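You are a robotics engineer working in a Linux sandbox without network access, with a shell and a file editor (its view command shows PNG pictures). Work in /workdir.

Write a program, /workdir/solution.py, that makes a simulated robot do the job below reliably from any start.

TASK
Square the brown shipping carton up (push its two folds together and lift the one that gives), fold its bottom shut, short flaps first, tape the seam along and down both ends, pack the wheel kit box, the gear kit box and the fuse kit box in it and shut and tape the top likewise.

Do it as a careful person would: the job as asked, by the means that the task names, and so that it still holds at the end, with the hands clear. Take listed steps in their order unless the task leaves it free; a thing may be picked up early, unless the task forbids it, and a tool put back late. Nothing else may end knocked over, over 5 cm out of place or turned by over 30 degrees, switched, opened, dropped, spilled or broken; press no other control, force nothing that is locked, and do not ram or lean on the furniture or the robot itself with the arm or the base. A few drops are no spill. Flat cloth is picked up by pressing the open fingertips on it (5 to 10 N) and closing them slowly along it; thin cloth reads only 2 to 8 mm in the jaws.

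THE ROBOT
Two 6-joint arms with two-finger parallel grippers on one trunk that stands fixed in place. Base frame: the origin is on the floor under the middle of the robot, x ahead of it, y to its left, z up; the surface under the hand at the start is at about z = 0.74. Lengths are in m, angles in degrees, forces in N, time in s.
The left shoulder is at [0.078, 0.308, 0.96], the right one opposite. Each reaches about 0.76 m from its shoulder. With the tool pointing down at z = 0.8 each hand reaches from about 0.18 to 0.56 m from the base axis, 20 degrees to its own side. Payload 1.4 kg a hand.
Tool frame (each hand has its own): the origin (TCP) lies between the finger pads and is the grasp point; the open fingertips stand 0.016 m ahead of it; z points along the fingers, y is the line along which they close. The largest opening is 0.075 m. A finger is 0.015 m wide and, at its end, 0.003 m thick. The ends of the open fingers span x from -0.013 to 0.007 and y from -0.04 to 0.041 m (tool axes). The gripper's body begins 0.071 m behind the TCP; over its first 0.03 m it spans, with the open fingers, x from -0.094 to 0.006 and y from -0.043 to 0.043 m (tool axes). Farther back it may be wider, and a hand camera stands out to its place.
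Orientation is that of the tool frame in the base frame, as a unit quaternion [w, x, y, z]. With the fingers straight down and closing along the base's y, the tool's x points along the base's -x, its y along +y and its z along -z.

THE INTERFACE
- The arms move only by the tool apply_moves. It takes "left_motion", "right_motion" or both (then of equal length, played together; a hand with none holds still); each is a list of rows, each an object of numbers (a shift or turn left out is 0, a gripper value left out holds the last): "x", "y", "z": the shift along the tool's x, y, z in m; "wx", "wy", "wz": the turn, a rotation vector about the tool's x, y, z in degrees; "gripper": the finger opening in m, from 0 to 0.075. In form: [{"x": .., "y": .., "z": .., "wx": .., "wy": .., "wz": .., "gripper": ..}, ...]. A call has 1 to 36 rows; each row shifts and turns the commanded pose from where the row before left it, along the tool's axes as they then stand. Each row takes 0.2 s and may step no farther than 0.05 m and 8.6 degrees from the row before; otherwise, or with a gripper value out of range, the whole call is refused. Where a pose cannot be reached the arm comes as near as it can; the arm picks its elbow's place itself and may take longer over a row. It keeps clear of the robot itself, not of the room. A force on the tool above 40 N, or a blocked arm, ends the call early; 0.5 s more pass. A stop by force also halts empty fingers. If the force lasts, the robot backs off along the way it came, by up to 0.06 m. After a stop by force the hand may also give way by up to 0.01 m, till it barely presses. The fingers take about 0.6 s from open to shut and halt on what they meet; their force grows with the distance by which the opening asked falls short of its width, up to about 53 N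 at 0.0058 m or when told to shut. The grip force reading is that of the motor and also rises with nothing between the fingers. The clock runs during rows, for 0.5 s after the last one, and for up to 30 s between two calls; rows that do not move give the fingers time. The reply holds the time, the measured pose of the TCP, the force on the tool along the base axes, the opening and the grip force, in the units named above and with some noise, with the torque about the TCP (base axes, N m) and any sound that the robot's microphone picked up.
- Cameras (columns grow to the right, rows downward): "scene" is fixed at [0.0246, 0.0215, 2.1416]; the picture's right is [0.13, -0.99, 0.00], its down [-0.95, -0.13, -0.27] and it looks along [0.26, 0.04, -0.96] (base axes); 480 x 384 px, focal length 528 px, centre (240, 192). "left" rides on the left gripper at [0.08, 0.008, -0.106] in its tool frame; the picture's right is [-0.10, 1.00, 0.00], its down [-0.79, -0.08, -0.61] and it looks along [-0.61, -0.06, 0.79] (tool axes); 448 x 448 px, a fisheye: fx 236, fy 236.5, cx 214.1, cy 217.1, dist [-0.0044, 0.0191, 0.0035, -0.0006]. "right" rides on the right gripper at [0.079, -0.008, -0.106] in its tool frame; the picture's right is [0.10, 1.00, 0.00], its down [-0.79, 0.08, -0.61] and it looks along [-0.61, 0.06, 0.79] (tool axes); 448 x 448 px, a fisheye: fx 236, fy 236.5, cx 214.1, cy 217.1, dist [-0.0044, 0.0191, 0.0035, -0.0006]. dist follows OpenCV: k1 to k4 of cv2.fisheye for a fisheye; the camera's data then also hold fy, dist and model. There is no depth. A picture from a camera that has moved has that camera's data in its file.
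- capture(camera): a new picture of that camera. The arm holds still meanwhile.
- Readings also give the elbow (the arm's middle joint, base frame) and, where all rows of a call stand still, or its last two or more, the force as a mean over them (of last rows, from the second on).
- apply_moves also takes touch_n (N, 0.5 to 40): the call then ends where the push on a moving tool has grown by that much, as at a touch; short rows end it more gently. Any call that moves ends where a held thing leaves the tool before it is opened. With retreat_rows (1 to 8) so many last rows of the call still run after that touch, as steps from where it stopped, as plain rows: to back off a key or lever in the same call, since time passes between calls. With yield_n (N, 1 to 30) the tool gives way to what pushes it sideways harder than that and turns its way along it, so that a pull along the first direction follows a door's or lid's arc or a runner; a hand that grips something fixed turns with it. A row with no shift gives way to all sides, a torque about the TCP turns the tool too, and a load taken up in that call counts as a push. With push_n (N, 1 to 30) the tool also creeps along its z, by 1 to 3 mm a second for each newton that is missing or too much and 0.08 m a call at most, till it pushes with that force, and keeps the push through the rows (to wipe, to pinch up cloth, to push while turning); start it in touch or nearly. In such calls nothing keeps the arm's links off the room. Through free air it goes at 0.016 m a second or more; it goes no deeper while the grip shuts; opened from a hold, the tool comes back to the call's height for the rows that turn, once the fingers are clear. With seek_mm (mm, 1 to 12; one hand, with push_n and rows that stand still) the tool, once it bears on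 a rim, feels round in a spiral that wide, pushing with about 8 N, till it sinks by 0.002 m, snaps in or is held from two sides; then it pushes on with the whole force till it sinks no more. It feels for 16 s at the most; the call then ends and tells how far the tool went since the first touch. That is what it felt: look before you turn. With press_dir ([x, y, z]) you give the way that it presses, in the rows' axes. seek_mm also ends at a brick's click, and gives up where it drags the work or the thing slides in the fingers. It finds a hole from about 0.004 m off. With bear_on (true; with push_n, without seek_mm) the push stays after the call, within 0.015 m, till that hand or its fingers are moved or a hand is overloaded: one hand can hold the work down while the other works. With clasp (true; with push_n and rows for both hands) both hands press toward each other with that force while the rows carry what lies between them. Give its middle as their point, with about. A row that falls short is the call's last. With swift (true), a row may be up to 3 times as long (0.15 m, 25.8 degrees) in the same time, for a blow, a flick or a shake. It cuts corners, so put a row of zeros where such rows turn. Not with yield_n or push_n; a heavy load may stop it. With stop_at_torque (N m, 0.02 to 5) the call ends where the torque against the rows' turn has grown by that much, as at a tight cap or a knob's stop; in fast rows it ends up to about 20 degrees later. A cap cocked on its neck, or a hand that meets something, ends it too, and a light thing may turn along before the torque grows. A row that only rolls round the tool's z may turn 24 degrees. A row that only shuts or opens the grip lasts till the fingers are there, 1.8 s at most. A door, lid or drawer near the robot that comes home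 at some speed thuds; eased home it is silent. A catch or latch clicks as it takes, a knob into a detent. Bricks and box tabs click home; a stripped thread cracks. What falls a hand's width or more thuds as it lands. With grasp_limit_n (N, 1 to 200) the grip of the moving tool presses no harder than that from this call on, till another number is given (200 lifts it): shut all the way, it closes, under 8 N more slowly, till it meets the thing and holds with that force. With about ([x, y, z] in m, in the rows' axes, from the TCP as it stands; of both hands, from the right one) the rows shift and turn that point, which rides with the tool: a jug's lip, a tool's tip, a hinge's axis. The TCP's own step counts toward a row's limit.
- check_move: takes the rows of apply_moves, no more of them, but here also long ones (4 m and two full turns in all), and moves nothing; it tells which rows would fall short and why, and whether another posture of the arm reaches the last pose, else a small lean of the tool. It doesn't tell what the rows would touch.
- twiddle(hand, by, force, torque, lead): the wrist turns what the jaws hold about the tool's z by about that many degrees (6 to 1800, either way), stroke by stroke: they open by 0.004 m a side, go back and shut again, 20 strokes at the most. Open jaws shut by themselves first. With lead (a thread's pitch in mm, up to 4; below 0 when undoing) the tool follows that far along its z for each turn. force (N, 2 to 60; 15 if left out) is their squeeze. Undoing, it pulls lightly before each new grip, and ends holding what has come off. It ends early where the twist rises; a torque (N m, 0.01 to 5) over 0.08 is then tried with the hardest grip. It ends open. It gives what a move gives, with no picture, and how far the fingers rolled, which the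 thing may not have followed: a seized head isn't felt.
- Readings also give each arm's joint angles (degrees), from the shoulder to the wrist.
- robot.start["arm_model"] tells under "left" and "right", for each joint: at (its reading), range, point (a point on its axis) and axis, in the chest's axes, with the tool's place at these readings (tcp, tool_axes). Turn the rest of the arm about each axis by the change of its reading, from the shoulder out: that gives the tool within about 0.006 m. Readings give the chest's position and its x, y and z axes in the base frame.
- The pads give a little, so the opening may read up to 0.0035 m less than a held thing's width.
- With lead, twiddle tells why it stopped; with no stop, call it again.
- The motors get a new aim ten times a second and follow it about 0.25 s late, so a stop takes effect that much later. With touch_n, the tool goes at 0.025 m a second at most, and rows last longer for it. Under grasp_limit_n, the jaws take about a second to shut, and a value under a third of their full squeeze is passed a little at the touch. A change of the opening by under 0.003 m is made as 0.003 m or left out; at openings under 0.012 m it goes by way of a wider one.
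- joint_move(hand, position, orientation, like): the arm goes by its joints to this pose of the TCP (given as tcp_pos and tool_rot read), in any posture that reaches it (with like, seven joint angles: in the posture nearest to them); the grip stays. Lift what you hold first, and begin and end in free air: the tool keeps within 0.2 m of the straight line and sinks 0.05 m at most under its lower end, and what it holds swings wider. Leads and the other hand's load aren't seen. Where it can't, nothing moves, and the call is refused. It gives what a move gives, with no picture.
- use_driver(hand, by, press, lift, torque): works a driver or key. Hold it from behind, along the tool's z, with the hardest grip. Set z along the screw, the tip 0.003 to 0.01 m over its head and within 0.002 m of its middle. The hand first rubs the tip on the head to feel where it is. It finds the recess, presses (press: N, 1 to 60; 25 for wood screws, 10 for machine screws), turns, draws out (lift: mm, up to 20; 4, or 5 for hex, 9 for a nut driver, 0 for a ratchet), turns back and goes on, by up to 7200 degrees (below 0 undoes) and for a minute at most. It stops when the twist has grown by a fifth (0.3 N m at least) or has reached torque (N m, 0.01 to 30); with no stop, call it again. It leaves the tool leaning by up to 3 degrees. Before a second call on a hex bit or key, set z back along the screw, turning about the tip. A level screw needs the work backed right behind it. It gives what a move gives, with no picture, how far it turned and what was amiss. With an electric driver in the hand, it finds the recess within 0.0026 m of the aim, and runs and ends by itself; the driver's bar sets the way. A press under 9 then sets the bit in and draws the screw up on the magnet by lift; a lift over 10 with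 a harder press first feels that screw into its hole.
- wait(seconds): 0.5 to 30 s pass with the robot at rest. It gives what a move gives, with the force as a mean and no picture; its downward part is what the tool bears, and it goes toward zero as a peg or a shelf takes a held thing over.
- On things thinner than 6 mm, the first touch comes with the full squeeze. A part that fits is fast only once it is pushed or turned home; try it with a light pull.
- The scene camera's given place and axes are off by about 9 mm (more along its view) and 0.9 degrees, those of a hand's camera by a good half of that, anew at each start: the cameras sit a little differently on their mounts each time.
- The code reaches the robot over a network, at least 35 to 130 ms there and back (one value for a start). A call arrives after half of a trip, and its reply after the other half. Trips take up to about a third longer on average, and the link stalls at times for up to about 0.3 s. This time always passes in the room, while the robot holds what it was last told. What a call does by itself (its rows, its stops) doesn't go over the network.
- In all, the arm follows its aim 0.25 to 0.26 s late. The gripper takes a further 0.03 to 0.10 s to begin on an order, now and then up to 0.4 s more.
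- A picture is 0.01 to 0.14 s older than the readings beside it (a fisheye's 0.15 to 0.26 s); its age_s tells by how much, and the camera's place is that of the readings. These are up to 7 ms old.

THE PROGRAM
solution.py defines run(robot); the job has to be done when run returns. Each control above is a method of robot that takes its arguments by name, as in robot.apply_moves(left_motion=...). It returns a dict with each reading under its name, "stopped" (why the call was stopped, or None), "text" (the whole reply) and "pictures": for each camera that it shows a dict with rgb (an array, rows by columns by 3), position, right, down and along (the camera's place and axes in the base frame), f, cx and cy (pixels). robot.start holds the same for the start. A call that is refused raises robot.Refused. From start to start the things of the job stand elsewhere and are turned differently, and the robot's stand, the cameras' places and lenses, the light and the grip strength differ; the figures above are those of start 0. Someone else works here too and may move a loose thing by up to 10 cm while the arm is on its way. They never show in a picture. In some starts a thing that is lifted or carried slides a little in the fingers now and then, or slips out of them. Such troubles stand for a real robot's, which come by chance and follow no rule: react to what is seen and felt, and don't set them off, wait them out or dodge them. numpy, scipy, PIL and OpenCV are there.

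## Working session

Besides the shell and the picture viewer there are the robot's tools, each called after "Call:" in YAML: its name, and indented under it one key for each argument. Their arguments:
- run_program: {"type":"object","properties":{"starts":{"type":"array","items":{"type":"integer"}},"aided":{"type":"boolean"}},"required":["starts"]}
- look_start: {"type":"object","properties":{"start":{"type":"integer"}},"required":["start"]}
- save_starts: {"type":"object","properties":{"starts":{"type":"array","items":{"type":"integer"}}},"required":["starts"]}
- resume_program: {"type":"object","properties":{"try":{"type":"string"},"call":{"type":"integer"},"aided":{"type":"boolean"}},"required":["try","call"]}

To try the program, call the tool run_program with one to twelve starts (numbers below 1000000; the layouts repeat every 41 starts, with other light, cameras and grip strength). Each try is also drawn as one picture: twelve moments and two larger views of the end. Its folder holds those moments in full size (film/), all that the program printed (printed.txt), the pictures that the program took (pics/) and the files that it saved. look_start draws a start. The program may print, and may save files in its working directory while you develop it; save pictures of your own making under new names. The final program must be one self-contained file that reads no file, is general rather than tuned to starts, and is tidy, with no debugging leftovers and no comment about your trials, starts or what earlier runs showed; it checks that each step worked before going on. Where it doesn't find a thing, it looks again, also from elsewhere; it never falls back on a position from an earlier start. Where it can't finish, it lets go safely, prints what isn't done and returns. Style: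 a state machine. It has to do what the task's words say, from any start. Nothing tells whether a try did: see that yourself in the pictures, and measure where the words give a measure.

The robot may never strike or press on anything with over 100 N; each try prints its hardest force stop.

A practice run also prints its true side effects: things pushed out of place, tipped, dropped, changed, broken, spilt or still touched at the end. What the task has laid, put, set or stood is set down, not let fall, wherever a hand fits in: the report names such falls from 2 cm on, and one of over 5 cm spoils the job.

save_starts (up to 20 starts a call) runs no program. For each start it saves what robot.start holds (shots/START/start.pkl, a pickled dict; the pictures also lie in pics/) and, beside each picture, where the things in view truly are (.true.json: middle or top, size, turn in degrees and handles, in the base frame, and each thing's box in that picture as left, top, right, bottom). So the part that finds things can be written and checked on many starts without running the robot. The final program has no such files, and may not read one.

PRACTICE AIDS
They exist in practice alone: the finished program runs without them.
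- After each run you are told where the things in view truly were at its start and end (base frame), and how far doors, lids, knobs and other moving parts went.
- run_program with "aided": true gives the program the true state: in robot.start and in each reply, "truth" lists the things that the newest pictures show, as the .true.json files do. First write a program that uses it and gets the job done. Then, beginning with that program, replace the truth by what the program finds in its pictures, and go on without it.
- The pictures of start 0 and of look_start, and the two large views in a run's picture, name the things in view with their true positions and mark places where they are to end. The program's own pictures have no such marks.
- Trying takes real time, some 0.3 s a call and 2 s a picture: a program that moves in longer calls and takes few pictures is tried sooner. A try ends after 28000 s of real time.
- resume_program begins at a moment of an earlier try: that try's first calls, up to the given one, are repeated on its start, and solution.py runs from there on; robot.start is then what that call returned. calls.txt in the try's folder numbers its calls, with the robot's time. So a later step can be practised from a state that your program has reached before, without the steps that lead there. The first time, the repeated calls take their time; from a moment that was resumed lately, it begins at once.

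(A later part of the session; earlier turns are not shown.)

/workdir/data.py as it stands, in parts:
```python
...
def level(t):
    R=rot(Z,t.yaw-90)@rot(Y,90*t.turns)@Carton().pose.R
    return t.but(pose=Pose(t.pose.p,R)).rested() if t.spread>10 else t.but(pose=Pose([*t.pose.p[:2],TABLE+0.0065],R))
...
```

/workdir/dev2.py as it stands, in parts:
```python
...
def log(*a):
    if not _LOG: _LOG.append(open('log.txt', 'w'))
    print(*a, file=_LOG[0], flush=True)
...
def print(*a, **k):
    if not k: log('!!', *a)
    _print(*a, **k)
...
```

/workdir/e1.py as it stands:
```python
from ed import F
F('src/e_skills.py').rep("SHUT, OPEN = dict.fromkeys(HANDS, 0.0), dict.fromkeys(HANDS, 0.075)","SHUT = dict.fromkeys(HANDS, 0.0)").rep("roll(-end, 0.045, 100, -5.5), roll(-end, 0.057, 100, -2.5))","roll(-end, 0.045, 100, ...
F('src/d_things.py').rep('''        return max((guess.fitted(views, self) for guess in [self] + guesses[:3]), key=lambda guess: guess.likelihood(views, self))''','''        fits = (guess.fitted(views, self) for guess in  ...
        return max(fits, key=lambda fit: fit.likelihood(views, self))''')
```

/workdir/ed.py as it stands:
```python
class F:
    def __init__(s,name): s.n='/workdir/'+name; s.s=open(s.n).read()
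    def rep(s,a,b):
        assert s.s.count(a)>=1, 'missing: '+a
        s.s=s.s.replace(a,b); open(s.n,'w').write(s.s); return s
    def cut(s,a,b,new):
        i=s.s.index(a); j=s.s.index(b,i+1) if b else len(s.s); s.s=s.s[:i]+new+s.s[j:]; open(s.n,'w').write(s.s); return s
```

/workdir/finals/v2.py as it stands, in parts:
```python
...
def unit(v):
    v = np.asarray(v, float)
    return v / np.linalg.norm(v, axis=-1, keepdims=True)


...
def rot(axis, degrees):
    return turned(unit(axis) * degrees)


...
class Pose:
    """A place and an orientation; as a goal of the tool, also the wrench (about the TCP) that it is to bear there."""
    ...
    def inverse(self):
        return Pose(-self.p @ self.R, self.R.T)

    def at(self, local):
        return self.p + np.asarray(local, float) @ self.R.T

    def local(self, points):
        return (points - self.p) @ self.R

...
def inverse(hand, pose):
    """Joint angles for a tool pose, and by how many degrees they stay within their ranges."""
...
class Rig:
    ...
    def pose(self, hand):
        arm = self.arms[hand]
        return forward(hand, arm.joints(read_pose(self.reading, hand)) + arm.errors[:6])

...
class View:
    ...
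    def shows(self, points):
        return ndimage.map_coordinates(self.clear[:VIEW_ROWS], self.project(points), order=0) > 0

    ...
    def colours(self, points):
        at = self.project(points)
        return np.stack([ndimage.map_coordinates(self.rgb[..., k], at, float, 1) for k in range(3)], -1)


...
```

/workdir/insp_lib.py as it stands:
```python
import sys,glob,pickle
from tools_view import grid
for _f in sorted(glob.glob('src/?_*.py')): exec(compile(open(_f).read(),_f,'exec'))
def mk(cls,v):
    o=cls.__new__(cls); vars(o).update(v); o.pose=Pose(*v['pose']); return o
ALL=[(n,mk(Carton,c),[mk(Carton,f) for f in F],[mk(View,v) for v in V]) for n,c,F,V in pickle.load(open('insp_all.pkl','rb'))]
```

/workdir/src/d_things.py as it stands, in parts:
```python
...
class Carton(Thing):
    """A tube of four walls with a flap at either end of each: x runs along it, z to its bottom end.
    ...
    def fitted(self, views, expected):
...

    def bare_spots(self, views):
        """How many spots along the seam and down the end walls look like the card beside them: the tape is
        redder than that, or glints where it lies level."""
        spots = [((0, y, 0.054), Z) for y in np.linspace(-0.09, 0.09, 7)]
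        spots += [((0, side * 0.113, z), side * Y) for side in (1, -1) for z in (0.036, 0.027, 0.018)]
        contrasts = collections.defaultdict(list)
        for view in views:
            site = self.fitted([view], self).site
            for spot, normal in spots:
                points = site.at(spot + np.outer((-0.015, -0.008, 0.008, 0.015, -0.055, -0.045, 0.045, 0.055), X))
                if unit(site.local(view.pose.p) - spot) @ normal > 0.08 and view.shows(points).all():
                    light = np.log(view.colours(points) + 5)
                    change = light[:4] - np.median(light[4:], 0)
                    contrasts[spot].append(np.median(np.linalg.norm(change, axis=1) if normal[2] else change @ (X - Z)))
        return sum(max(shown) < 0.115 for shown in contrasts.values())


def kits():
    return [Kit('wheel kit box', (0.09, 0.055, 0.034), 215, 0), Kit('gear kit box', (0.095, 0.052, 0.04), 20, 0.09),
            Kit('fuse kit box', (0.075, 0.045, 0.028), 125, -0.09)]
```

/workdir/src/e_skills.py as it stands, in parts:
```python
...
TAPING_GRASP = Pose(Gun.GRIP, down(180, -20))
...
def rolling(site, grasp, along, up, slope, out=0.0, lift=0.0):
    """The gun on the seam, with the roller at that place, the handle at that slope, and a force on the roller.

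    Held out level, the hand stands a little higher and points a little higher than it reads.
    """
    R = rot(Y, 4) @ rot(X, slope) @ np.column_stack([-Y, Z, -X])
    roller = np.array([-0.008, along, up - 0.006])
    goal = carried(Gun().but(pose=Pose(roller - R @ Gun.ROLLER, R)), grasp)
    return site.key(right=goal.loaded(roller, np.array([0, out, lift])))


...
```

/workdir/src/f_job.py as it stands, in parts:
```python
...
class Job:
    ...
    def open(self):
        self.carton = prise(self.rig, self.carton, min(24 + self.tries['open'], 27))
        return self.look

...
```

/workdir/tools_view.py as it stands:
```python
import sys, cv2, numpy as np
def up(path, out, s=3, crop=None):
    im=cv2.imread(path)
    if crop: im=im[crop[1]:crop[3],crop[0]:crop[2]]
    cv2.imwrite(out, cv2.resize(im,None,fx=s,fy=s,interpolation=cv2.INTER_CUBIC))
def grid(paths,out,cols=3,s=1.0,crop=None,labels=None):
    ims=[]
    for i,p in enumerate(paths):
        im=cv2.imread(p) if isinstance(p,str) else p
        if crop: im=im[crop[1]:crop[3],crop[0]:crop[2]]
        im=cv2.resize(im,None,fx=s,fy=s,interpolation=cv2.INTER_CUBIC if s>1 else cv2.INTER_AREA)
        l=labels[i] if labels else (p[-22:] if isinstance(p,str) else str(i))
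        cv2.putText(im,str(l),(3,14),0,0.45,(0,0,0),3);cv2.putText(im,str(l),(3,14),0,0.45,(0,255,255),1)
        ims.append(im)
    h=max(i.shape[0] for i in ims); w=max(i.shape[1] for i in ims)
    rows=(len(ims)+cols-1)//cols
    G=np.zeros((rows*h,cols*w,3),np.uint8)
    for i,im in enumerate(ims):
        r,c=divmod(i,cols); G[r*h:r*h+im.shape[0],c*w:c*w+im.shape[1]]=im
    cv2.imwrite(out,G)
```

```bash
cd /workdir; export OMP_NUM_THREADS=1; python3 - <<'E'
from ed import F
F('src/d_things.py').cut('    def bare_spots(','\n\ndef kits()','''    def bare_spots(self, views):
        """How many spots along the seam and down the end walls look like the card beside them, in a view from the left
        end and one from the right: the tape is redder than that, or glints where it lies level."""
        contrasts = collections.defaultdict(list)
        for view, side in zip(views, (1, -1)):
            site = self.fitted([view], self).site
            spots = [((0, side * k * 0.008, 0.054), Z) for k in range(-12, 14)]
            spots += [((0, side * 0.113, z), side * Y) for z in (0.036, 0.027, 0.018)]
            for spot, normal in spots:
                points = site.at(spot + np.outer((-0.017, -0.01, 0.01, 0.017, -0.046, -0.036, 0.036, 0.046), X))
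                if unit(site.local(view.pose.p) - spot) @ normal > 0.08 and view.shows(points).all():
                    light = np.log(view.colours(points) + 5)
                    change = light[:4] - np.median(light[4:], 0)
                    contrasts[spot].append(np.mean(np.linalg.norm(change, axis=1) if normal[2] else change @ (X - Z)))
        return sum(max(shown) < 0.085 for shown in contrasts.values())
''')
f=F('src/e_skills.py')
f.rep('''    Held out level, the hand stands a little higher and points a little higher than it reads.
''','''    Held out level, the hand stands a little higher and points a little higher than it reads. Along the seam's near
    end the arm's joints turn back, and the roller trails sideways.
''')
f.rep('''    roller = np.array([-0.008, along, up - 0.006])
''','''    roller = np.array([np.interp(along, [0.03, 0.08, 0.115, 0.123], [-0.0055, 0.001, 0.001, -0.005]), along, up - 0.006])
''')
E
cat > t_strip4.py <<'E'
exec(open('insp_lib.py').read())
out=[]
for n,c,F,V in ALL:
    it=iter(F); Carton.fitted=lambda s,v,e: next(it)
    k=c.bare_spots(V)
    if k: out.append((n,int(k)))
print(out)
E
python3 t_strip4.py; python3 dry2.py 0,4,8,10,19,27,35,39 'tape|trail|loop|Trouble'; python3 - <<'E'
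import sys; sys.argv=['x']
exec(open('insp_lib.py').read())
site=Pose((0.44,-0.145,0.862),rot(Z,37))
for a,s in ((-0.04,76),(0,55),(0.04,38),(0.08,28),(0.115,25),(0.125,25)):
    print(a,np.round(inverse('right',rolling(site,TAPING_GRASP,a,0.065,s,0,8)['right'])[0],1))
E
```

```text
[('158#198', 3), ('158#484', 6), ('163#485', 1), ('071s99#203', 3), ('071s99#566', 9), ('071s99#628', 9), ('071s99#684', 9), ('078s158#228', 2), ('078s163#228', 2)]
secs 897.0000000000065 917.6000000000064
tape:407                 cmd       n=8  s0:19/t1 s4:19/t1 s8:19/t1 s10:19/t1
tape:412                 room r    n=7  s0:5mast/t3 s4:5mast/t3 s8:5mast/t3 s10:5mast/t3
tape:412                 gunleft   n=8  s19:30/t3 s0:30/t3 s4:30/t3 s8:30/t3
tape:412                 cmd       n=1  s19:32/t1
tape:417                 cmd       n=1  s19:38/t1
tape:418                 cmd       n=1  s19:40/t1
-0.04 [ 15.1 -10.7 107.8  17.2  74.7 -22. ]
0 [ 44.1 -16.1 120.1   7.3 107.9 -30.7]
0.04 [ 65.3  -7.5 124.9  -5.6 132.4 -39.7]
0.08 [ 75.8   4.6 122.2 -13.8 144.7 -45.6]
0.115 [ 81.1  11.6 116.7 -13.2 150.3 -45.6]
0.125 [ 82.9  12.2 115.5 -11.3 151.8 -44. ]
```

```bash
cd /workdir; export OMP_NUM_THREADS=1; sed -n '407p;412p' src/e_skills.py; grep -n mast geo3.py; cp src/e_skills.py /tmp/e_new.py; sed -i 's/\[-0.0055, 0.001, 0.001, -0.005\]/[-0.008, -0.008, -0.008, -0.008]/' src/e_skills.py; python3 dry2.py 0,19 'tape|trail|loop|Trouble'; cp /tmp/e_new.py src/e_skills.py; grep -n "0.0055" src/e_skills.py
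```

```text
    rig.move(straddle(site, 0.03))
    trail(rig, roll(0.115, top, 25, 0, 7), roll(0.125, top, 25, 0, 3), roll(0.132, 0.06, 25), roll(0.13, 0.035, 28),
20:      leaflet=(np.array([x+0.178,y-0.157,0.74])+Rl@np.array([0.02,0,0.14]),np.array([0.02,0.21,0.142]),Rl),wall=B(x-0.36,x+0.15,y-1.2,y-0.885,0,2),switch=B(x-0.1,x+0.02,y-1.2,y-0.865,1.08,1.27),slab=B(-0.3,0.16,-0.45,0.45,0.85,0.91),mast=B(-0.05,0.05,-0.05,0.05,0.9,1.6))
secs 896.6000000000064 918.0000000000064
tape:407                 cmd       n=2  s0:20/t1 s19:22/t1
tape:412                 room r    n=1  s0:3mast/t1
tape:412                 cmd       n=1  s19:34/t1
379:    roller = np.array([np.interp(along, [0.03, 0.08, 0.115, 0.123], [-0.0055, 0.001, 0.001, -0.005]), along, up - 0.006])
```

```bash
cd /workdir; cat src/?_*.py > solution.py; cp solution.py finals/v3.py; python3 -c "import solution" && awk 'length>128' solution.py; diff finals/v2.py finals/v3.py
```

```text
844,847c844,845
<         """How many spots along the seam and down the end walls look like the card beside them: the tape is
<         redder than that, or glints where it lies level."""
<         spots = [((0, y, 0.054), Z) for y in np.linspace(-0.09, 0.09, 7)]
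<         spots += [((0, side * 0.113, z), side * Y) for side in (1, -1) for z in (0.036, 0.027, 0.018)]
---
>         """How many spots along the seam and down the end walls look like the card beside them, in a view from the left
>         end and one from the right: the tape is redder than that, or glints where it lies level."""
849c847
<         for view in views:
---
>         for view, side in zip(views, (1, -1)):
850a849,850
>             spots = [((0, side * k * 0.008, 0.054), Z) for k in range(-12, 14)]
>             spots += [((0, side * 0.113, z), side * Y) for z in (0.036, 0.027, 0.018)]
852c852
<                 points = site.at(spot + np.outer((-0.015, -0.008, 0.008, 0.015, -0.055, -0.045, 0.045, 0.055), X))
---
>                 points = site.at(spot + np.outer((-0.017, -0.01, 0.01, 0.017, -0.046, -0.036, 0.036, 0.046), X))
856,857c856,857
<                     contrasts[spot].append(np.median(np.linalg.norm(change, axis=1) if normal[2] else change @ (X - Z)))
<         return sum(max(shown) < 0.115 for shown in contrasts.values())
---
>                     contrasts[spot].append(np.mean(np.linalg.norm(change, axis=1) if normal[2] else change @ (X - Z)))
>         return sum(max(shown) < 0.085 for shown in contrasts.values())
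1237c1237,1238
<     Held out level, the hand stands a little higher and points a little higher than it reads.
---
>     Held out level, the hand stands a little higher and points a little higher than it reads. Along the seam's near
>     end the arm's joints turn back, and the roller trails sideways.
1240c1241
<     roller = np.array([-0.008, along, up - 0.006])
---
>     roller = np.array([np.interp(along, [0.03, 0.08, 0.115, 0.123], [-0.0055, 0.001, 0.001, -0.005]), along, up - 0.006])
```

Call:
run_program:
  starts: [158,163,164,165,167,169,173,177,181,184,188,192]

```text
start 158: the program ran to its end; ended at 1099 s after 498 calls; force stops 0; side effects: none; picture: runs/081_start158/film.png
truly, at the start (base frame, m): brown shipping carton middle [0.377, -0.129, 0.742], turned -81.0 degrees; wheel kit box middle [0.425, 0.235, 0.765], turned -90.0 degrees; brown shipping carton inside top [0.333, -0.136, 0.818], turned -81.0 degrees; gear kit box middle [0.517, 0.235, 0.768], turned -90.0 degrees; fuse kit box middle [0.337, 0.235, 0.762], turned -90.0 degrees; brown shipping carton left wall middle [0.372, -0.094, 0.748], turned to 2.0 degrees (shut 90.0, open 0.0); brown shipping carton front bottom flap middle [0.29, -0.143, 0.742], turned to 0.0 degrees (shut 90.0, open 0.0); brown shipping carton left bottom flap middle [0.288, -0.107, 0.748], turned to 0.0 degrees (shut 90.0, open 0.0); brown shipping carton back wall middle [0.401, -0.277, 0.751], turned to 178.0 degrees (shut 90.0, open 0.0); brown shipping carton back bottom flap middle [0.313, -0.291, 0.751], turned to 0.0 degrees (shut 90.0, open 0.0); brown shipping carton front top flap middle [0.465, -0.115, 0.742], turned to 0.0 degrees (shut 90.0, open 0.0); brown shipping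 carton left top flap middle [0.456, -0.081, 0.748], turned to 0.0 degrees (shut 90.0, open 0.0); brown shipping carton back top flap middle [0.489, -0.263, 0.751], turned to 0.0 degrees (shut 90.0, open 0.0); order board middle [0.425, 0.235, 0.744], turned -90.0 degrees; red tape gun middle [0.409, -0.465, 0.769], turned 12.0 degrees; oak board middle [0.35, 0.49, 0.865], turned -90.0 degrees
truly, at the end (base frame, m): brown shipping carton middle [0.497, -0.108, 0.792], turned -50.0 degrees; brown shipping carton left top flap middle [0.392, -0.101, 0.839], turned to 90.0 degrees (shut 90.0, open 0.0); brown shipping carton back top flap middle [0.41, -0.184, 0.843], turned to 90.3 degrees (shut 90.0, open 0.0); brown shipping carton front top flap middle [0.468, -0.132, 0.843], turned to 90.3 degrees (shut 90.0, open 0.0); brown shipping carton left wall middle [0.367, -0.072, 0.792], turned to 89.2 degrees (shut 90.0, open 0.0); brown shipping carton right top flap middle [0.486, -0.215, 0.839], turned to 90.0 degrees (shut 90.0, open 0.0); brown shipping carton back wall middle [0.381, -0.208, 0.792], turned to 90.8 degrees (shut 90.0, open 0.0); brown shipping carton right wall middle [0.511, -0.244, 0.792], turned to 89.2 degrees (shut 90.0, open 0.0); red tape gun middle [0.407, -0.472, 0.769], turned 10.0 degrees; carton leaflet middle [0.701, 0.041, 0.873], turned -92.0 degrees; order board middle [0.425, 0.235, 0.744], turned -90.0 degrees
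truly, parts that move: brown shipping carton left wall turns from 90 (shut) to 0 (open) degrees: 2 at the start, 2 to 135 on the way, 89.2 at the end; brown shipping carton front bottom flap turns from 90 (shut) to 0 (open) degrees: 0 at the start, -0.6 to 90.5 on the way, 90 at the end; brown shipping carton left bottom flap turns from 90 (shut) to 0 (open) degrees: 0 at the start, 0 to 162.9 on the way, 89.7 at the end; brown shipping carton back wall turns from 90 (shut) to 0 (open) degrees: 178 at the start, 45 to 178 on the way, 90.8 at the end; brown shipping carton back bottom flap turns from 90 (shut) to 0 (open) degrees: 0 at the start, -2.1 to 90.5 on the way, 90 at the end; brown shipping carton front top flap turns from 90 (shut) to 0 (open) degrees: 0 at the start, -1.2 to 90.3 on the way, 90.3 at the end; brown shipping carton left top flap turns from 90 (shut) to 0 (open) degrees: 0 at the start, 0 to 146.3 on the way, 90 at the end; brown shipping carton back top flap turns from 90 (shut) to 0 (open) degrees: 0 at the start, -2.3 to 90.3 on the way, 90.3 at the end

start 163: the program ran to its end; ended at 1131 s after 505 calls; force stops 0; side effects: none; picture: runs/081_start163/film.png
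truly, at the start (base frame, m): brown shipping carton middle [0.375, -0.06, 0.742], turned -90.0 degrees; wheel kit box middle [0.375, 0.285, 0.765], turned -90.0 degrees; brown shipping carton inside top [0.33, -0.06, 0.818], turned -90.0 degrees; gear kit box middle [0.467, 0.285, 0.768], turned -90.0 degrees; fuse kit box middle [0.287, 0.285, 0.762], turned -90.0 degrees; order board middle [0.375, 0.285, 0.744], turned -90.0 degrees; brown shipping carton left bottom flap middle [0.29, -0.025, 0.748], turned to 0.0 degrees (shut 90.0, open 0.0); brown shipping carton front bottom flap middle [0.286, -0.06, 0.742], turned to 0.0 degrees (shut 90.0, open 0.0); brown shipping carton left wall middle [0.375, -0.025, 0.748], turned to 2.0 degrees (shut 90.0, open 0.0); brown shipping carton back bottom flap middle [0.286, -0.21, 0.751], turned to 0.0 degrees (shut 90.0, open 0.0); sanding block middle [0.46, 0.5, 0.865], turned -90.0 degrees; brown shipping carton back wall middle [0.375, -0.21, 0.751], turned to 178.0 degrees (shut 90.0, open 0.0); brown shipping carton left top flap middle [0.46, -0.025, 0.748], turned to 0.0 degrees (shut 90.0, open 0.0); brown shipping carton front top flap middle [0.464, -0.06, 0.742], turned to 0.0 degrees (shut 90.0, open 0.0); oak board middle [0.3, 0.54, 0.865], turned -90.0 degrees; brown shipping carton back top flap middle [0.464, -0.21, 0.751], turned to 0.0 degrees (shut 90.0, open 0.0)
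truly, at the end (base frame, m): brown shipping carton middle [0.506, -0.095, 0.792], turned -51.0 degrees; brown shipping carton left top flap middle [0.401, -0.086, 0.839], turned to 90.0 degrees (shut 90.0, open 0.0); brown shipping carton back top flap middle [0.417, -0.169, 0.843], turned to 90.3 degrees (shut 90.0, open 0.0); brown shipping carton front top flap middle [0.476, -0.119, 0.843], turned to 90.3 degrees (shut 90.0, open 0.0); brown shipping carton left wall middle [0.377, -0.057, 0.792], turned to 89.2 degrees (shut 90.0, open 0.0); brown shipping carton right top flap middle [0.493, -0.201, 0.839], turned to 90.0 degrees (shut 90.0, open 0.0); brown shipping carton back wall middle [0.388, -0.193, 0.792], turned to 90.8 degrees (shut 90.0, open 0.0); brown shipping carton right wall middle [0.517, -0.231, 0.792], turned to 89.2 degrees (shut 90.0, open 0.0); red tape gun middle [0.384, -0.426, 0.769], turned 6.0 degrees; carton leaflet middle [0.66, 0.13, 0.873], turned -90.0 degrees; order board middle [0.375, 0.285, 0.744], turned -90.0 degrees
truly, parts that move: brown shipping carton left bottom flap turns from 90 (shut) to 0 (open) degrees: 0 at the start, 0 to 162.5 on the way, 89.7 at the end; brown shipping carton front bottom flap turns from 90 (shut) to 0 (open) degrees: 0 at the start, 0 to 90.5 on the way, 90 at the end; brown shipping carton left wall turns from 90 (shut) to 0 (open) degrees: 2 at the start, 2 to 135 on the way, 89.2 at the end; brown shipping carton back bottom flap turns from 90 (shut) to 0 (open) degrees: 0 at the start, 0 to 90.5 on the way, 90 at the end; brown shipping carton back wall turns from 90 (shut) to 0 (open) degrees: 178 at the start, 45 to 178 on the way, 90.8 at the end; brown shipping carton left top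 flap turns from 90 (shut) to 0 (open) degrees: 0 at the start, 0 to 146.4 on the way, 90 at the end; brown shipping carton front top flap turns from 90 (shut) to 0 (open) degrees: 0 at the start, -1.5 to 90.3 on the way, 90.3 at the end; brown shipping carton back top flap turns from 90 (shut) to 0 (open) degrees: 0 at the start, -2.1 to 90.3 on the way, 90.3 at the end

start 164: the program ran to its end; ended at 1095 s after 484 calls; force stops 0; side effects: none; picture: runs/081_start164/film.png
truly, at the start (base frame, m): brown shipping carton middle [0.444, -0.206, 0.742], turned -105.0 degrees; wheel kit box middle [0.425, 0.135, 0.765], turned -90.0 degrees; brown shipping carton inside top [0.401, -0.195, 0.818], turned -105.0 degrees; gear kit box middle [0.517, 0.135, 0.768], turned -90.0 degrees; fuse kit box middle [0.337, 0.135, 0.762], turned -90.0 degrees; oak board middle [0.35, 0.39, 0.865], turned -90.0 degrees; battery lead middle [0.444, 0.573, 0.854], turned -90.0 degrees; battery lead middle [0.48, 0.573, 0.854], turned -90.0 degrees; brown shipping carton back wall middle [0.406, -0.351, 0.751], turned to 178.0 degrees (shut 90.0, open 0.0); sanding block middle [0.51, 0.35, 0.865], turned -90.0 degrees; brown shipping carton back bottom flap middle [0.32, -0.328, 0.751], turned to 0.0 degrees (shut 90.0, open 0.0); brown shipping carton back top flap middle [0.492, -0.374, 0.751], turned to 0.0 degrees (shut 90.0, open 0.0); brown shipping carton front bottom flap middle [0.359, -0.183, 0.742], turned to 0.0 degrees (shut 90.0, open 0.0); brown shipping carton left wall middle [0.453, -0.172, 0.748], turned to 2.0 degrees (shut 90.0, open 0.0); brown shipping carton left bottom flap middle [0.371, -0.15, 0.748], turned to 0.0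 degrees (shut 90.0, open 0.0); brown shipping carton front top flap middle [0.53, -0.229, 0.742], turned to 0.0 degrees (shut 90.0, open 0.0)
truly, at the end (base frame, m): brown shipping carton middle [0.499, -0.095, 0.792], turned -50.0 degrees; brown shipping carton left top flap middle [0.394, -0.089, 0.839], turned to 90.0 degrees (shut 90.0, open 0.0); brown shipping carton back top flap middle [0.412, -0.171, 0.843], turned to 90.3 degrees (shut 90.0, open 0.0); brown shipping carton front top flap middle [0.47, -0.119, 0.843], turned to 90.3 degrees (shut 90.0, open 0.0); brown shipping carton left wall middle [0.369, -0.06, 0.792], turned to 89.3 degrees (shut 90.0, open 0.0); brown shipping carton right top flap middle [0.489, -0.201, 0.839], turned to 90.0 degrees (shut 90.0, open 0.0); brown shipping carton back wall middle [0.383, -0.195, 0.792], turned to 90.7 degrees (shut 90.0, open 0.0); brown shipping carton right wall middle [0.514, -0.23, 0.792], turned to 89.3 degrees (shut 90.0, open 0.0); order board middle [0.425, 0.135, 0.744], turned -90.0 degrees; carton leaflet middle [0.698, -0.027, 0.873], turned -87.0 degrees; sanding block middle [0.51, 0.35, 0.865], turned -90.0 degrees
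truly, parts that move: brown shipping carton back wall turns from 90 (shut) to 0 (open) degrees: 178 at the start, 45 to 178 on the way, 90.7 at the end; brown shipping carton back bottom flap turns from 90 (shut) to 0 (open) degrees: 0 at the start, -2.4 to 90.5 on the way, 90 at the end; brown shipping carton back top flap turns from 90 (shut) to 0 (open) degrees: 0 at the start, -2.4 to 90.3 on the way, 90.3 at the end; brown shipping carton front bottom flap turns from 90 (shut) to 0 (open) degrees: 0 at the start, -0.7 to 90.5 on the way, 90 at the end; brown shipping carton left wall turns from 90 (shut) to 0 (open) degrees: 2 at the start, 2 to 135 on the way, 89.3 at the end; brown shipping carton left bottom flap turns from 90 (shut) to 0 (open) degrees: 0 at the start, 0 to 163.2 on the way, 89.7 at the end; brown shipping carton front top flap turns from 90 (shut) to 0 (open) degrees: 0 at the start, -0.3 to 90.3 on the way, 90.3 at the end; brown shipping carton left top flap turns from 90 (shut) to 0 (open) degrees: 0 at the start, 0 to 146.2 on the way, 90 at the end

start 165: the program ran to its end; ended at 1138 s after 492 calls; force stops 0; side effects: none; picture: runs/081_start165/film.png
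truly, at the start (base frame, m): brown shipping carton middle [0.371, -0.18, 0.742], turned -62.0 degrees; wheel kit box middle [0.425, 0.185, 0.765], turned -90.0 degrees; brown shipping carton inside top [0.332, -0.201, 0.818], turned -62.0 degrees; gear kit box middle [0.517, 0.185, 0.768], turned -90.0 degrees; fuse kit box middle [0.337, 0.185, 0.762], turned -90.0 degrees; brown shipping carton back bottom flap middle [0.363, -0.354, 0.751], turned to 0.0 degrees (shut 90.0, open 0.0); brown shipping carton front bottom flap middle [0.293, -0.222, 0.742], turned to 0.0 degrees (shut 90.0, open 0.0); brown shipping carton left bottom flap middle [0.28, -0.189, 0.748], turned to 0.0 degrees (shut 90.0, open 0.0); brown shipping carton back wall middle [0.442, -0.312, 0.751], turned to 178.0 degrees (shut 90.0, open 0.0); brown shipping carton left wall middle [0.355, -0.149, 0.748], turned to 2.0 degrees (shut 90.0, open 0.0); order board middle [0.425, 0.185, 0.744], turned -90.0 degrees; brown shipping carton back top flap middle [0.52, -0.271, 0.751], turned to 0.0 degrees (shut 90.0, open 0.0); brown shipping carton front top flap middle [0.449, -0.138, 0.742], turned to 0.0 degrees (shut 90.0, open 0.0); brown shipping carton left top flap middle [0.429, -0.109, 0.748], turned to 0.0 degrees (shut 90.0, open 0.0); red tape gun middle [0.501, -0.535, 0.769], turned 10.0 degrees; oak board middle [0.35, 0.44, 0.865], turned -90.0 degrees
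truly, at the end (base frame, m): brown shipping carton middle [0.497, -0.107, 0.792], turned -48.0 degrees; brown shipping carton back top flap middle [0.412, -0.185, 0.843], turned to 90.3 degrees (shut 90.0, open 0.0); brown shipping carton right top flap middle [0.489, -0.214, 0.839], turned to 90.0 degrees (shut 90.0, open 0.0); brown shipping carton back wall middle [0.383, -0.211, 0.792], turned to 90.7 degrees (shut 90.0, open 0.0); brown shipping carton left top flap middle [0.391, -0.104, 0.839], turned to 90.0 degrees (shut 90.0, open 0.0); brown shipping carton front top flap middle [0.468, -0.133, 0.843], turned to 90.3 degrees (shut 90.0, open 0.0); brown shipping carton right wall middle [0.514, -0.243, 0.792], turned to 89.3 degrees (shut 90.0, open 0.0); brown shipping carton left wall middle [0.366, -0.075, 0.792], turned to 89.3 degrees (shut 90.0, open 0.0); red tape gun middle [0.489, -0.547, 0.769], turned 8.0 degrees; order board middle [0.425, 0.185, 0.744], turned -90.0 degrees
truly, parts that move: brown shipping carton back bottom flap turns from 90 (shut) to 0 (open) degrees: 0 at the start, -2.7 to 90.5 on the way, 90 at the end; brown shipping carton front bottom flap turns from 90 (shut) to 0 (open) degrees: 0 at the start, -0.2 to 90.5 on the way, 90.1 at the end; brown shipping carton left bottom flap turns from 90 (shut) to 0 (open) degrees: 0 at the start, 0 to 163.7 on the way, 89.7 at the end; brown shipping carton back wall turns from 90 (shut) to 0 (open) degrees: 178 at the start, 45 to 178 on the way, 90.7 at the end; brown shipping carton left wall turns from 90 (shut) to 0 (open) degrees: 2 at the start, 2 to 135 on the way, 89.3 at the end; brown shipping carton back top flap turns from 90 (shut) to 0 (open) degrees: 0 at the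 start, -1.9 to 90.3 on the way, 90.3 at the end; brown shipping carton front top flap turns from 90 (shut) to 0 (open) degrees: 0 at the start, -0.7 to 90.3 on the way, 90.3 at the end; brown shipping carton left top flap turns from 90 (shut) to 0 (open) degrees: 0 at the start, 0 to 146.2 on the way, 90 at the end

start 167: the program ran to its end; ended at 1178 s after 517 calls; force stops 0; side effects: none; picture: runs/081_start167/film.png
truly, at the start (base frame, m): brown shipping carton middle [0.446, -0.193, 0.742], turned -76.0 degrees; wheel kit box middle [0.475, 0.185, 0.765], turned -90.0 degrees; brown shipping carton inside top [0.402, -0.204, 0.818], turned -76.0 degrees; gear kit box middle [0.567, 0.185, 0.768], turned -90.0 degrees; fuse kit box middle [0.387, 0.185, 0.762], turned -90.0 degrees; oak board middle [0.4, 0.44, 0.865], turned -90.0 degrees; brown shipping carton left bottom flap middle [0.355, -0.179, 0.748], turned to 0.0 degrees (shut 90.0, open 0.0); brown shipping carton front bottom flap middle [0.359, -0.214, 0.742], turned to 0.0 degrees (shut 90.0, open 0.0); brown shipping carton left wall middle [0.438, -0.159, 0.748], turned to 2.0 degrees (shut 90.0, open 0.0); brown shipping carton back bottom flap middle [0.395, -0.36, 0.751], turned to 0.0 degrees (shut 90.0, open 0.0); brown shipping carton left top flap middle [0.52, -0.139, 0.748], turned to 0.0 degrees (shut 90.0, open 0.0); sanding block middle [0.56, 0.4, 0.865], turned -90.0 degrees; battery lead middle [0.494, 0.623, 0.854], turned -90.0 degrees; brown shipping carton back wall middle [0.481, -0.339, 0.751], turned to 178.0 degrees (shut 90.0, open 0.0); brown shipping carton front top flap middle [0.532, -0.172, 0.742], turned to 0.0 degrees (shut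 90.0, open 0.0); battery lead middle [0.53, 0.623, 0.854], turned -90.0 degrees
truly, at the end (base frame, m): brown shipping carton middle [0.501, -0.105, 0.792], turned -48.0 degrees; brown shipping carton left top flap middle [0.395, -0.102, 0.839], turned to 90.1 degrees (shut 90.0, open 0.0); brown shipping carton back top flap middle [0.416, -0.184, 0.843], turned to 90.3 degrees (shut 90.0, open 0.0); brown shipping carton front top flap middle [0.473, -0.131, 0.843], turned to 90.3 degrees (shut 90.0, open 0.0); brown shipping carton left wall middle [0.369, -0.074, 0.792], turned to 89.4 degrees (shut 90.0, open 0.0); brown shipping carton right top flap middle [0.494, -0.212, 0.839], turned to 90.0 degrees (shut 90.0, open 0.0); brown shipping carton back wall middle [0.388, -0.209, 0.792], turned to 90.6 degrees (shut 90.0, open 0.0); brown shipping carton right wall middle [0.519, -0.24, 0.792], turned to 89.4 degrees (shut 90.0, open 0.0); order board middle [0.475, 0.185, 0.744], turned -90.0 degrees; carton leaflet middle [0.752, 0.002, 0.873], turned -94.0 degrees
truly, parts that move: brown shipping carton left bottom flap turns from 90 (shut) to 0 (open) degrees: 0 at the start, 0 to 163.7 on the way, 89.7 at the end; brown shipping carton front bottom flap turns from 90 (shut) to 0 (open) degrees: 0 at the start, 0 to 90.6 on the way, 90 at the end; brown shipping carton left wall turns from 90 (shut) to 0 (open) degrees: 2 at the start, 2 to 135 on the way, 89.4 at the end; brown shipping carton back bottom flap turns from 90 (shut) to 0 (open) degrees: 0 at the start, 0 to 90.6 on the way, 90 at the end; brown shipping carton left top flap turns from 90 (shut) to 0 (open) degrees: 0 at the start, 0 to 146.2 on the way, 90.1 at the end; brown shipping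 carton back wall turns from 90 (shut) to 0 (open) degrees: 178 at the start, 45 to 178 on the way, 90.6 at the end; brown shipping carton front top flap turns from 90 (shut) to 0 (open) degrees: 0 at the start, -1.1 to 90.3 on the way, 90.3 at the end; brown shipping carton back top flap turns from 90 (shut) to 0 (open) degrees: 0 at the start, -2.4 to 90.3 on the way, 90.3 at the end

start 169: the program ran to its end; ended at 1210 s after 528 calls; force stops 0; side effects: none; picture: runs/081_start169/film.png
truly, at the start (base frame, m): brown shipping carton middle [0.512, -0.102, 0.742], turned -81.0 degrees; wheel kit box middle [0.475, 0.235, 0.765], turned -90.0 degrees; brown shipping carton inside top [0.468, -0.108, 0.818], turned -81.0 degrees; gear kit box middle [0.567, 0.235, 0.768], turned -90.0 degrees; fuse kit box middle [0.387, 0.235, 0.762], turned -90.0 degrees; oak board middle [0.4, 0.49, 0.865], turned -90.0 degrees; brown shipping carton left bottom flap middle [0.423, -0.08, 0.748], turned to 0.0 degrees (shut 90.0, open 0.0); brown shipping carton front bottom flap middle [0.424, -0.115, 0.742], turned to 0.0 degrees (shut 90.0, open 0.0); brown shipping carton left wall middle [0.507, -0.067, 0.748], turned to 2.0 degrees (shut 90.0, open 0.0); brown shipping carton back bottom flap middle [0.447, -0.263, 0.751], turned to 0.0 degrees (shut 90.0, open 0.0); sanding block middle [0.56, 0.45, 0.865], turned -90.0 degrees; brown shipping carton back wall middle [0.535, -0.25, 0.751], turned to 178.0 degrees (shut 90.0, open 0.0); battery lead middle [0.494, 0.673, 0.854], turned -90.0 degrees; brown shipping carton left top flap middle [0.591, -0.054, 0.748], turned to 0.0 degrees (shut 90.0, open 0.0); brown shipping carton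 front top flap middle [0.6, -0.088, 0.742], turned to 0.0 degrees (shut 90.0, open 0.0); battery lead middle [0.53, 0.673, 0.854], turned -90.0 degrees
truly, at the end (base frame, m): brown shipping carton middle [0.501, -0.085, 0.792], turned -46.0 degrees; brown shipping carton left top flap middle [0.395, -0.085, 0.839], turned to 90.0 degrees (shut 90.0, open 0.0); brown shipping carton back top flap middle [0.418, -0.166, 0.843], turned to 90.3 degrees (shut 90.0, open 0.0); brown shipping carton front top flap middle [0.473, -0.111, 0.843], turned to 90.3 degrees (shut 90.0, open 0.0); brown shipping carton left wall middle [0.368, -0.058, 0.792], turned to 89.2 degrees (shut 90.0, open 0.0); brown shipping carton right top flap middle [0.496, -0.192, 0.839], turned to 90.0 degrees (shut 90.0, open 0.0); brown shipping carton back wall middle [0.391, -0.193, 0.792], turned to 90.8 degrees (shut 90.0, open 0.0); brown shipping carton right wall middle [0.523, -0.22, 0.792], turned to 89.2 degrees (shut 90.0, open 0.0); order board middle [0.475, 0.235, 0.744], turned -90.0 degrees; red tape gun middle [0.506, -0.47, 0.769], turned 16.0 degrees
truly, parts that move: brown shipping carton left bottom flap turns from 90 (shut) to 0 (open) degrees: 0 at the start, 0 to 162.7 on the way, 89.7 at the end; brown shipping carton front bottom flap turns from 90 (shut) to 0 (open) degrees: 0 at the start, -0.5 to 90.5 on the way, 90 at the end; brown shipping carton left wall turns from 90 (shut) to 0 (open) degrees: 2 at the start, 2 to 135 on the way, 89.2 at the end; brown shipping carton back bottom flap turns from 90 (shut) to 0 (open) degrees: 0 at the start, -2.3 to 90.6 on the way, 90 at the end; brown shipping carton back wall turns from 90 (shut) to 0 (open) degrees: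 178 at the start, 45 to 178 on the way, 90.8 at the end; brown shipping carton left top flap turns from 90 (shut) to 0 (open) degrees: 0 at the start, 0 to 146.3 on the way, 90 at the end; brown shipping carton front top flap turns from 90 (shut) to 0 (open) degrees: 0 at the start, -0.3 to 90.3 on the way, 90.3 at the end; brown shipping carton back top flap turns from 90 (shut) to 0 (open) degrees: 0 at the start, -1.7 to 90.3 on the way, 90.3 at the end
pack: the wheel kit box is no longer where it was
pack: stopped in row 6 (left hand): the held thing left the tool; the commanded pose is now the measured one

start 173: the program ran to its end; ended at 1085 s after 484 calls; force stops 0; side effects: none; picture: runs/081_start173/film.png
truly, at the start (base frame, m): brown shipping carton middle [0.402, -0.155, 0.742], turned -96.0 degrees; wheel kit box middle [0.425, 0.185, 0.765], turned -90.0 degrees; brown shipping carton inside top [0.358, -0.15, 0.818], turned -96.0 degrees; gear kit box middle [0.517, 0.185, 0.768], turned -90.0 degrees; fuse kit box middle [0.337, 0.185, 0.762], turned -90.0 degrees; oak board middle [0.35, 0.44, 0.865], turned -90.0 degrees; battery lead middle [0.444, 0.623, 0.854], turned -90.0 degrees; brown shipping carton back wall middle [0.388, -0.304, 0.751], turned to 178.0 degrees (shut 90.0, open 0.0); battery lead middle [0.48, 0.623, 0.854], turned -90.0 degrees; brown shipping carton back top flap middle [0.476, -0.313, 0.751], turned to 0.0 degrees (shut 90.0, open 0.0); sanding block middle [0.51, 0.4, 0.865], turned -90.0 degrees; brown shipping carton back bottom flap middle [0.299, -0.295, 0.751], turned to 0.0 degrees (shut 90.0, open 0.0); brown shipping carton front top flap middle [0.491, -0.163, 0.742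], turned to 0.0 degrees (shut 90.0, open 0.0); brown shipping carton left wall middle [0.406, -0.12, 0.748], turned to 2.0 degrees (shut 90.0, open 0.0); brown shipping carton front bottom flap middle [0.314, -0.146, 0.742], turned to 0.0 degrees (shut 90.0, open 0.0); brown shipping carton left top flap middle [0.49, -0.128, 0.748], turned to 0.0 degrees (shut 90.0, open 0.0)
truly, at the end (base frame, m): brown shipping carton middle [0.492, -0.098, 0.792], turned -50.0 degrees; brown shipping carton left top flap middle [0.386, -0.091, 0.839], turned to 90.0 degrees (shut 90.0, open 0.0); brown shipping carton back top flap middle [0.404, -0.173, 0.843], turned to 90.3 degrees (shut 90.0, open 0.0); brown shipping carton front top flap middle [0.462, -0.122, 0.843], turned to 90.3 degrees (shut 90.0, open 0.0); brown shipping carton left wall middle [0.362, -0.062, 0.792], turned to 89.3 degrees (shut 90.0, open 0.0); brown shipping carton right top flap middle [0.48, -0.204, 0.839], turned to 90.0 degrees (shut 90.0, open 0.0); brown shipping carton back wall middle [0.375, -0.197, 0.792], turned to 90.7 degrees (shut 90.0, open 0.0); brown shipping carton right wall middle [0.505, -0.234, 0.792], turned to 89.3 degrees (shut 90.0, open 0.0); order board middle [0.425, 0.185, 0.744], turned -90.0 degrees; carton leaflet middle [0.691, -0.004, 0.873], turned -88.0 degrees
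truly, parts that move: brown shipping carton back wall turns from 90 (shut) to 0 (open) degrees: 178 at the start, 45 to 178 on the way, 90.7 at the end; brown shipping carton back top flap turns from 90 (shut) to 0 (open) degrees: 0 at the start, -1.5 to 90.3 on the way, 90.3 at the end; brown shipping carton back bottom flap turns from 90 (shut) to 0 (open) degrees: 0 at the start, -1.5 to 90.6 on the way, 90 at the end; brown shipping carton front top flap turns from 90 (shut) to 0 (open) degrees: 0 at the start, -1.6 to 90.3 on the way, 90.3 at the end; brown shipping carton left wall turns from 90 (shut) to 0 (open) degrees: 2 at the start, 2 to 135 on the way, 89.3 at the end; brown shipping carton front bottom flap turns from 90 (shut) to 0 (open) degrees: 0 at the start, -0.6 to 90.5 on the way, 90 at the end; brown shipping carton left top flap turns from 90 (shut) to 0 (open) degrees: 0 at the start, 0 to 146.3 on the way, 90 at the end; brown shipping carton left bottom flap turns from 90 (shut) to 0 (open) degrees: 0 at the start, 0 to 163.5 on the way, 89.7 at the end

start 177: the program ran to its end; ended at 1439 s after 648 calls; force stops 0; side effects: none; picture: runs/081_start177/film.png
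truly, at the start (base frame, m): brown shipping carton middle [0.521, -0.167, 0.742], turned -91.0 degrees; wheel kit box middle [0.525, 0.185, 0.765], turned -90.0 degrees; brown shipping carton inside top [0.476, -0.166, 0.818], turned -91.0 degrees; gear kit box middle [0.617, 0.185, 0.768], turned -90.0 degrees; fuse kit box middle [0.437, 0.185, 0.762], turned -90.0 degrees; brown shipping carton left bottom flap middle [0.437, -0.13, 0.748], turned to 0.0 degrees (shut 90.0, open 0.0); brown shipping carton front bottom flap middle [0.432, -0.165, 0.742], turned to 0.0 degrees (shut 90.0, open 0.0); order board middle [0.525, 0.185, 0.744], turned -90.0 degrees; oak board middle [0.45, 0.44, 0.865], turned -90.0 degrees; brown shipping carton back bottom flap middle [0.43, -0.315, 0.751], turned to 0.0 degrees (shut 90.0, open 0.0); brown shipping carton left wall middle [0.521, -0.132, 0.748], turned to 2.0 degrees (shut 90.0, open 0.0); sanding block middle [0.61, 0.4, 0.865], turned -90.0 degrees; brown shipping carton back wall middle [0.519, -0.317, 0.751], turned to 178.0 degrees (shut 90.0, open 0.0); brown shipping carton left top flap middle [0.606, -0.133, 0.748], turned to 0.0 degrees (shut 90.0, open 0.0); brown shipping carton front top flap middle [0.61, -0.168, 0.742], turned to 0.0 degrees (shut 90.0, open 0.0); brown shipping carton back top flap middle [0.608, -0.318, 0.751], turned to 0.0 degrees (shut 90.0, open 0.0)
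truly, at the end (base frame, m): brown shipping carton middle [0.5, -0.059, 0.792], turned -92.0 degrees; wheel kit box middle [0.467, -0.096, 0.764], turned -95.0 degrees; gear kit box middle [0.405, -0.059, 0.773], turned -76.0 degrees; fuse kit box middle [0.451, 0.001, 0.761], turned -96.0 degrees; brown shipping carton back top flap middle [0.347, -0.054, 0.882], turned to 0.9 degrees (shut 90.0, open 0.0); brown shipping carton left top flap middle [0.426, 0.019, 0.851], turned to 72.2 degrees (shut 90.0, open 0.0); brown shipping carton right top flap middle [0.421, -0.132, 0.851], turned to 72.2 degrees (shut 90.0, open 0.0); brown shipping carton front top flap middle [0.5, -0.059, 0.881], turned to 0.8 degrees (shut 90.0, open 0.0); brown shipping carton left wall middle [0.427, 0.056, 0.793], turned to 89.9 degrees (shut 90.0, open 0.0); brown shipping carton right wall middle [0.42, -0.168, 0.793], turned to 89.9 degrees (shut 90.0, open 0.0); brown shipping carton back wall middle [0.347, -0.054, 0.793], turned to 90.1 degrees (shut 90.0, open 0.0); brown shipping carton left bottom flap middle [0.425, 0.017, 0.746], turned to 89.7 degrees (shut 90.0, open 0.0); brown shipping carton right bottom flap middle [0.421, -0.13, 0.746], turned to 89.7 degrees (shut 90.0, open 0.0); order board middle [0.525, 0.185, 0.744], turned -90.0 degrees; oak board middle [0.45, 0.44, 0.865], turned -90.0 degrees
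truly, parts that move: brown shipping carton left bottom flap turns from 90 (shut) to 0 (open) degrees: 0 at the start, 0 to 162.7 on the way, 89.7 at the end; brown shipping carton front bottom flap turns from 90 (shut) to 0 (open) degrees: 0 at the start, 0 to 90.5 on the way, 89.9 at the end; brown shipping carton back bottom flap turns from 90 (shut) to 0 (open) degrees: 0 at the start, 0 to 90.8 on the way, 89.9 at the end; brown shipping carton left wall turns from 90 (shut) to 0 (open) degrees: 2 at the start, 2 to 135 on the way, 89.9 at the end; brown shipping carton back wall turns from 90 (shut) to 0 (open) degrees: 178 at the start, 45 to 178 on the way, 90.1 at the end; brown shipping carton left top flap turns from 90 (shut) to 0 (open) degrees: 0 at the start, 0 to 121 on the way, 72.2 at the end; brown shipping carton front top flap turns from 90 (shut) to 0 (open) degrees: 0 at the start, -1.1 to 3.3 on the way, 0.8 at the end; brown shipping carton back top flap turns from 90 (shut) to 0 (open) degrees: 0 at the start, -2.1 to 9.8 on the way, 0.9 at the end
pack: the fingers missed the wheel kit box
pack: stopped in row 7 (right hand): the held thing left the tool; the commanded pose is now the measured one
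pack: stopped in row 6 (right hand): the held thing left the tool; the commanded pose is now the measured one
Not done: shutting and taping its top

start 181: the program ran to its end; ended at 1148 s after 514 calls; force stops 0; side effects: none; picture: runs/081_start181/film.png
truly, at the start (base frame, m): brown shipping carton middle [0.485, -0.179, 0.742], turned -81.0 degrees; wheel kit box middle [0.475, 0.185, 0.765], turned -90.0 degrees; brown shipping carton inside top [0.441, -0.186, 0.818], turned -81.0 degrees; gear kit box middle [0.567, 0.185, 0.768], turned -90.0 degrees; fuse kit box middle [0.387, 0.185, 0.762], turned -90.0 degrees; oak board middle [0.4, 0.44, 0.865], turned -90.0 degrees; brown shipping carton left bottom flap middle [0.395, -0.157, 0.748], turned to 0.0 degrees (shut 90.0, open 0.0); brown shipping carton front bottom flap middle [0.397, -0.193, 0.742], turned to 0.0 degrees (shut 90.0, open 0.0); battery lead middle [0.494, 0.623, 0.854], turned -90.0 degrees; brown shipping carton left wall middle [0.479, -0.144, 0.748], turned to 2.0 degrees (shut 90.0, open 0.0); battery lead middle [0.53, 0.623, 0.854], turned -90.0 degrees; sanding block middle [0.56, 0.4, 0.865], turned -90.0 degrees; brown shipping carton back bottom flap middle [0.421, -0.341, 0.751], turned to 0.0 degrees (shut 90.0, open 0.0); brown shipping carton left top flap middle [0.563, -0.131, 0.748], turned to 0.0 degrees (shut 90.0, open 0.0); brown shipping carton back wall middle [0.508, -0.327, 0.751], turned to 178.0 degrees (shut 90.0, open 0.0); brown shipping carton front top flap middle [0.573, -0.165, 0.742], turned to 0.0 degrees (shut 90.0, open 0.0)
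truly, at the end (base frame, m): brown shipping carton middle [0.507, -0.081, 0.792], turned -46.0 degrees; brown shipping carton left top flap middle [0.401, -0.081, 0.839], turned to 90.2 degrees (shut 90.0, open 0.0); brown shipping carton back top flap middle [0.424, -0.162, 0.843], turned to 90.3 degrees (shut 90.0, open 0.0); brown shipping carton front top flap middle [0.479, -0.108, 0.843], turned to 90.3 degrees (shut 90.0, open 0.0); brown shipping carton left wall middle [0.374, -0.054, 0.792], turned to 89.3 degrees (shut 90.0, open 0.0); brown shipping carton right top flap middle [0.502, -0.189, 0.839], turned to 90.0 degrees (shut 90.0, open 0.0); brown shipping carton back wall middle [0.397, -0.189, 0.792], turned to 90.7 degrees (shut 90.0, open 0.0); brown shipping carton right wall middle [0.529, -0.216, 0.792], turned to 89.3 degrees (shut 90.0, open 0.0); order board middle [0.475, 0.185, 0.744], turned -90.0 degrees; carton leaflet middle [0.739, 0.002, 0.873], turned -87.0 degrees
truly, parts that move: brown shipping carton left bottom flap turns from 90 (shut) to 0 (open) degrees: 0 at the start, 0 to 163.1 on the way, 89.7 at the end; brown shipping carton front bottom flap turns from 90 (shut) to 0 (open) degrees: 0 at the start, -0.7 to 90.6 on the way, 90 at the end; brown shipping carton left wall turns from 90 (shut) to 0 (open) degrees: 2 at the start, 2 to 135 on the way, 89.3 at the end; brown shipping carton back bottom flap turns from 90 (shut) to 0 (open) degrees: 0 at the start, 0 to 90.6 on the way, 90 at the end; brown shipping carton left top flap turns from 90 (shut) to 0 (open) degrees: 0 at the start, 0 to 146.3 on the way, 90.2 at the end; brown shipping carton back wall turns from 90 (shut) to 0 (open) degrees: 178 at the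 start, 45 to 178 on the way, 90.7 at the end; brown shipping carton front top flap turns from 90 (shut) to 0 (open) degrees: 0 at the start, -2 to 90.3 on the way, 90.3 at the end; brown shipping carton back top flap turns from 90 (shut) to 0 (open) degrees: 0 at the start, -1.7 to 90.3 on the way, 90.3 at the end
tape: stopped in row 7 (right hand): the held thing left the tool; the commanded pose is now the measured one

start 184: the program ran to its end; ended at 1243 s after 536 calls; force stops 0; side effects: none; picture: runs/081_start184/film.png
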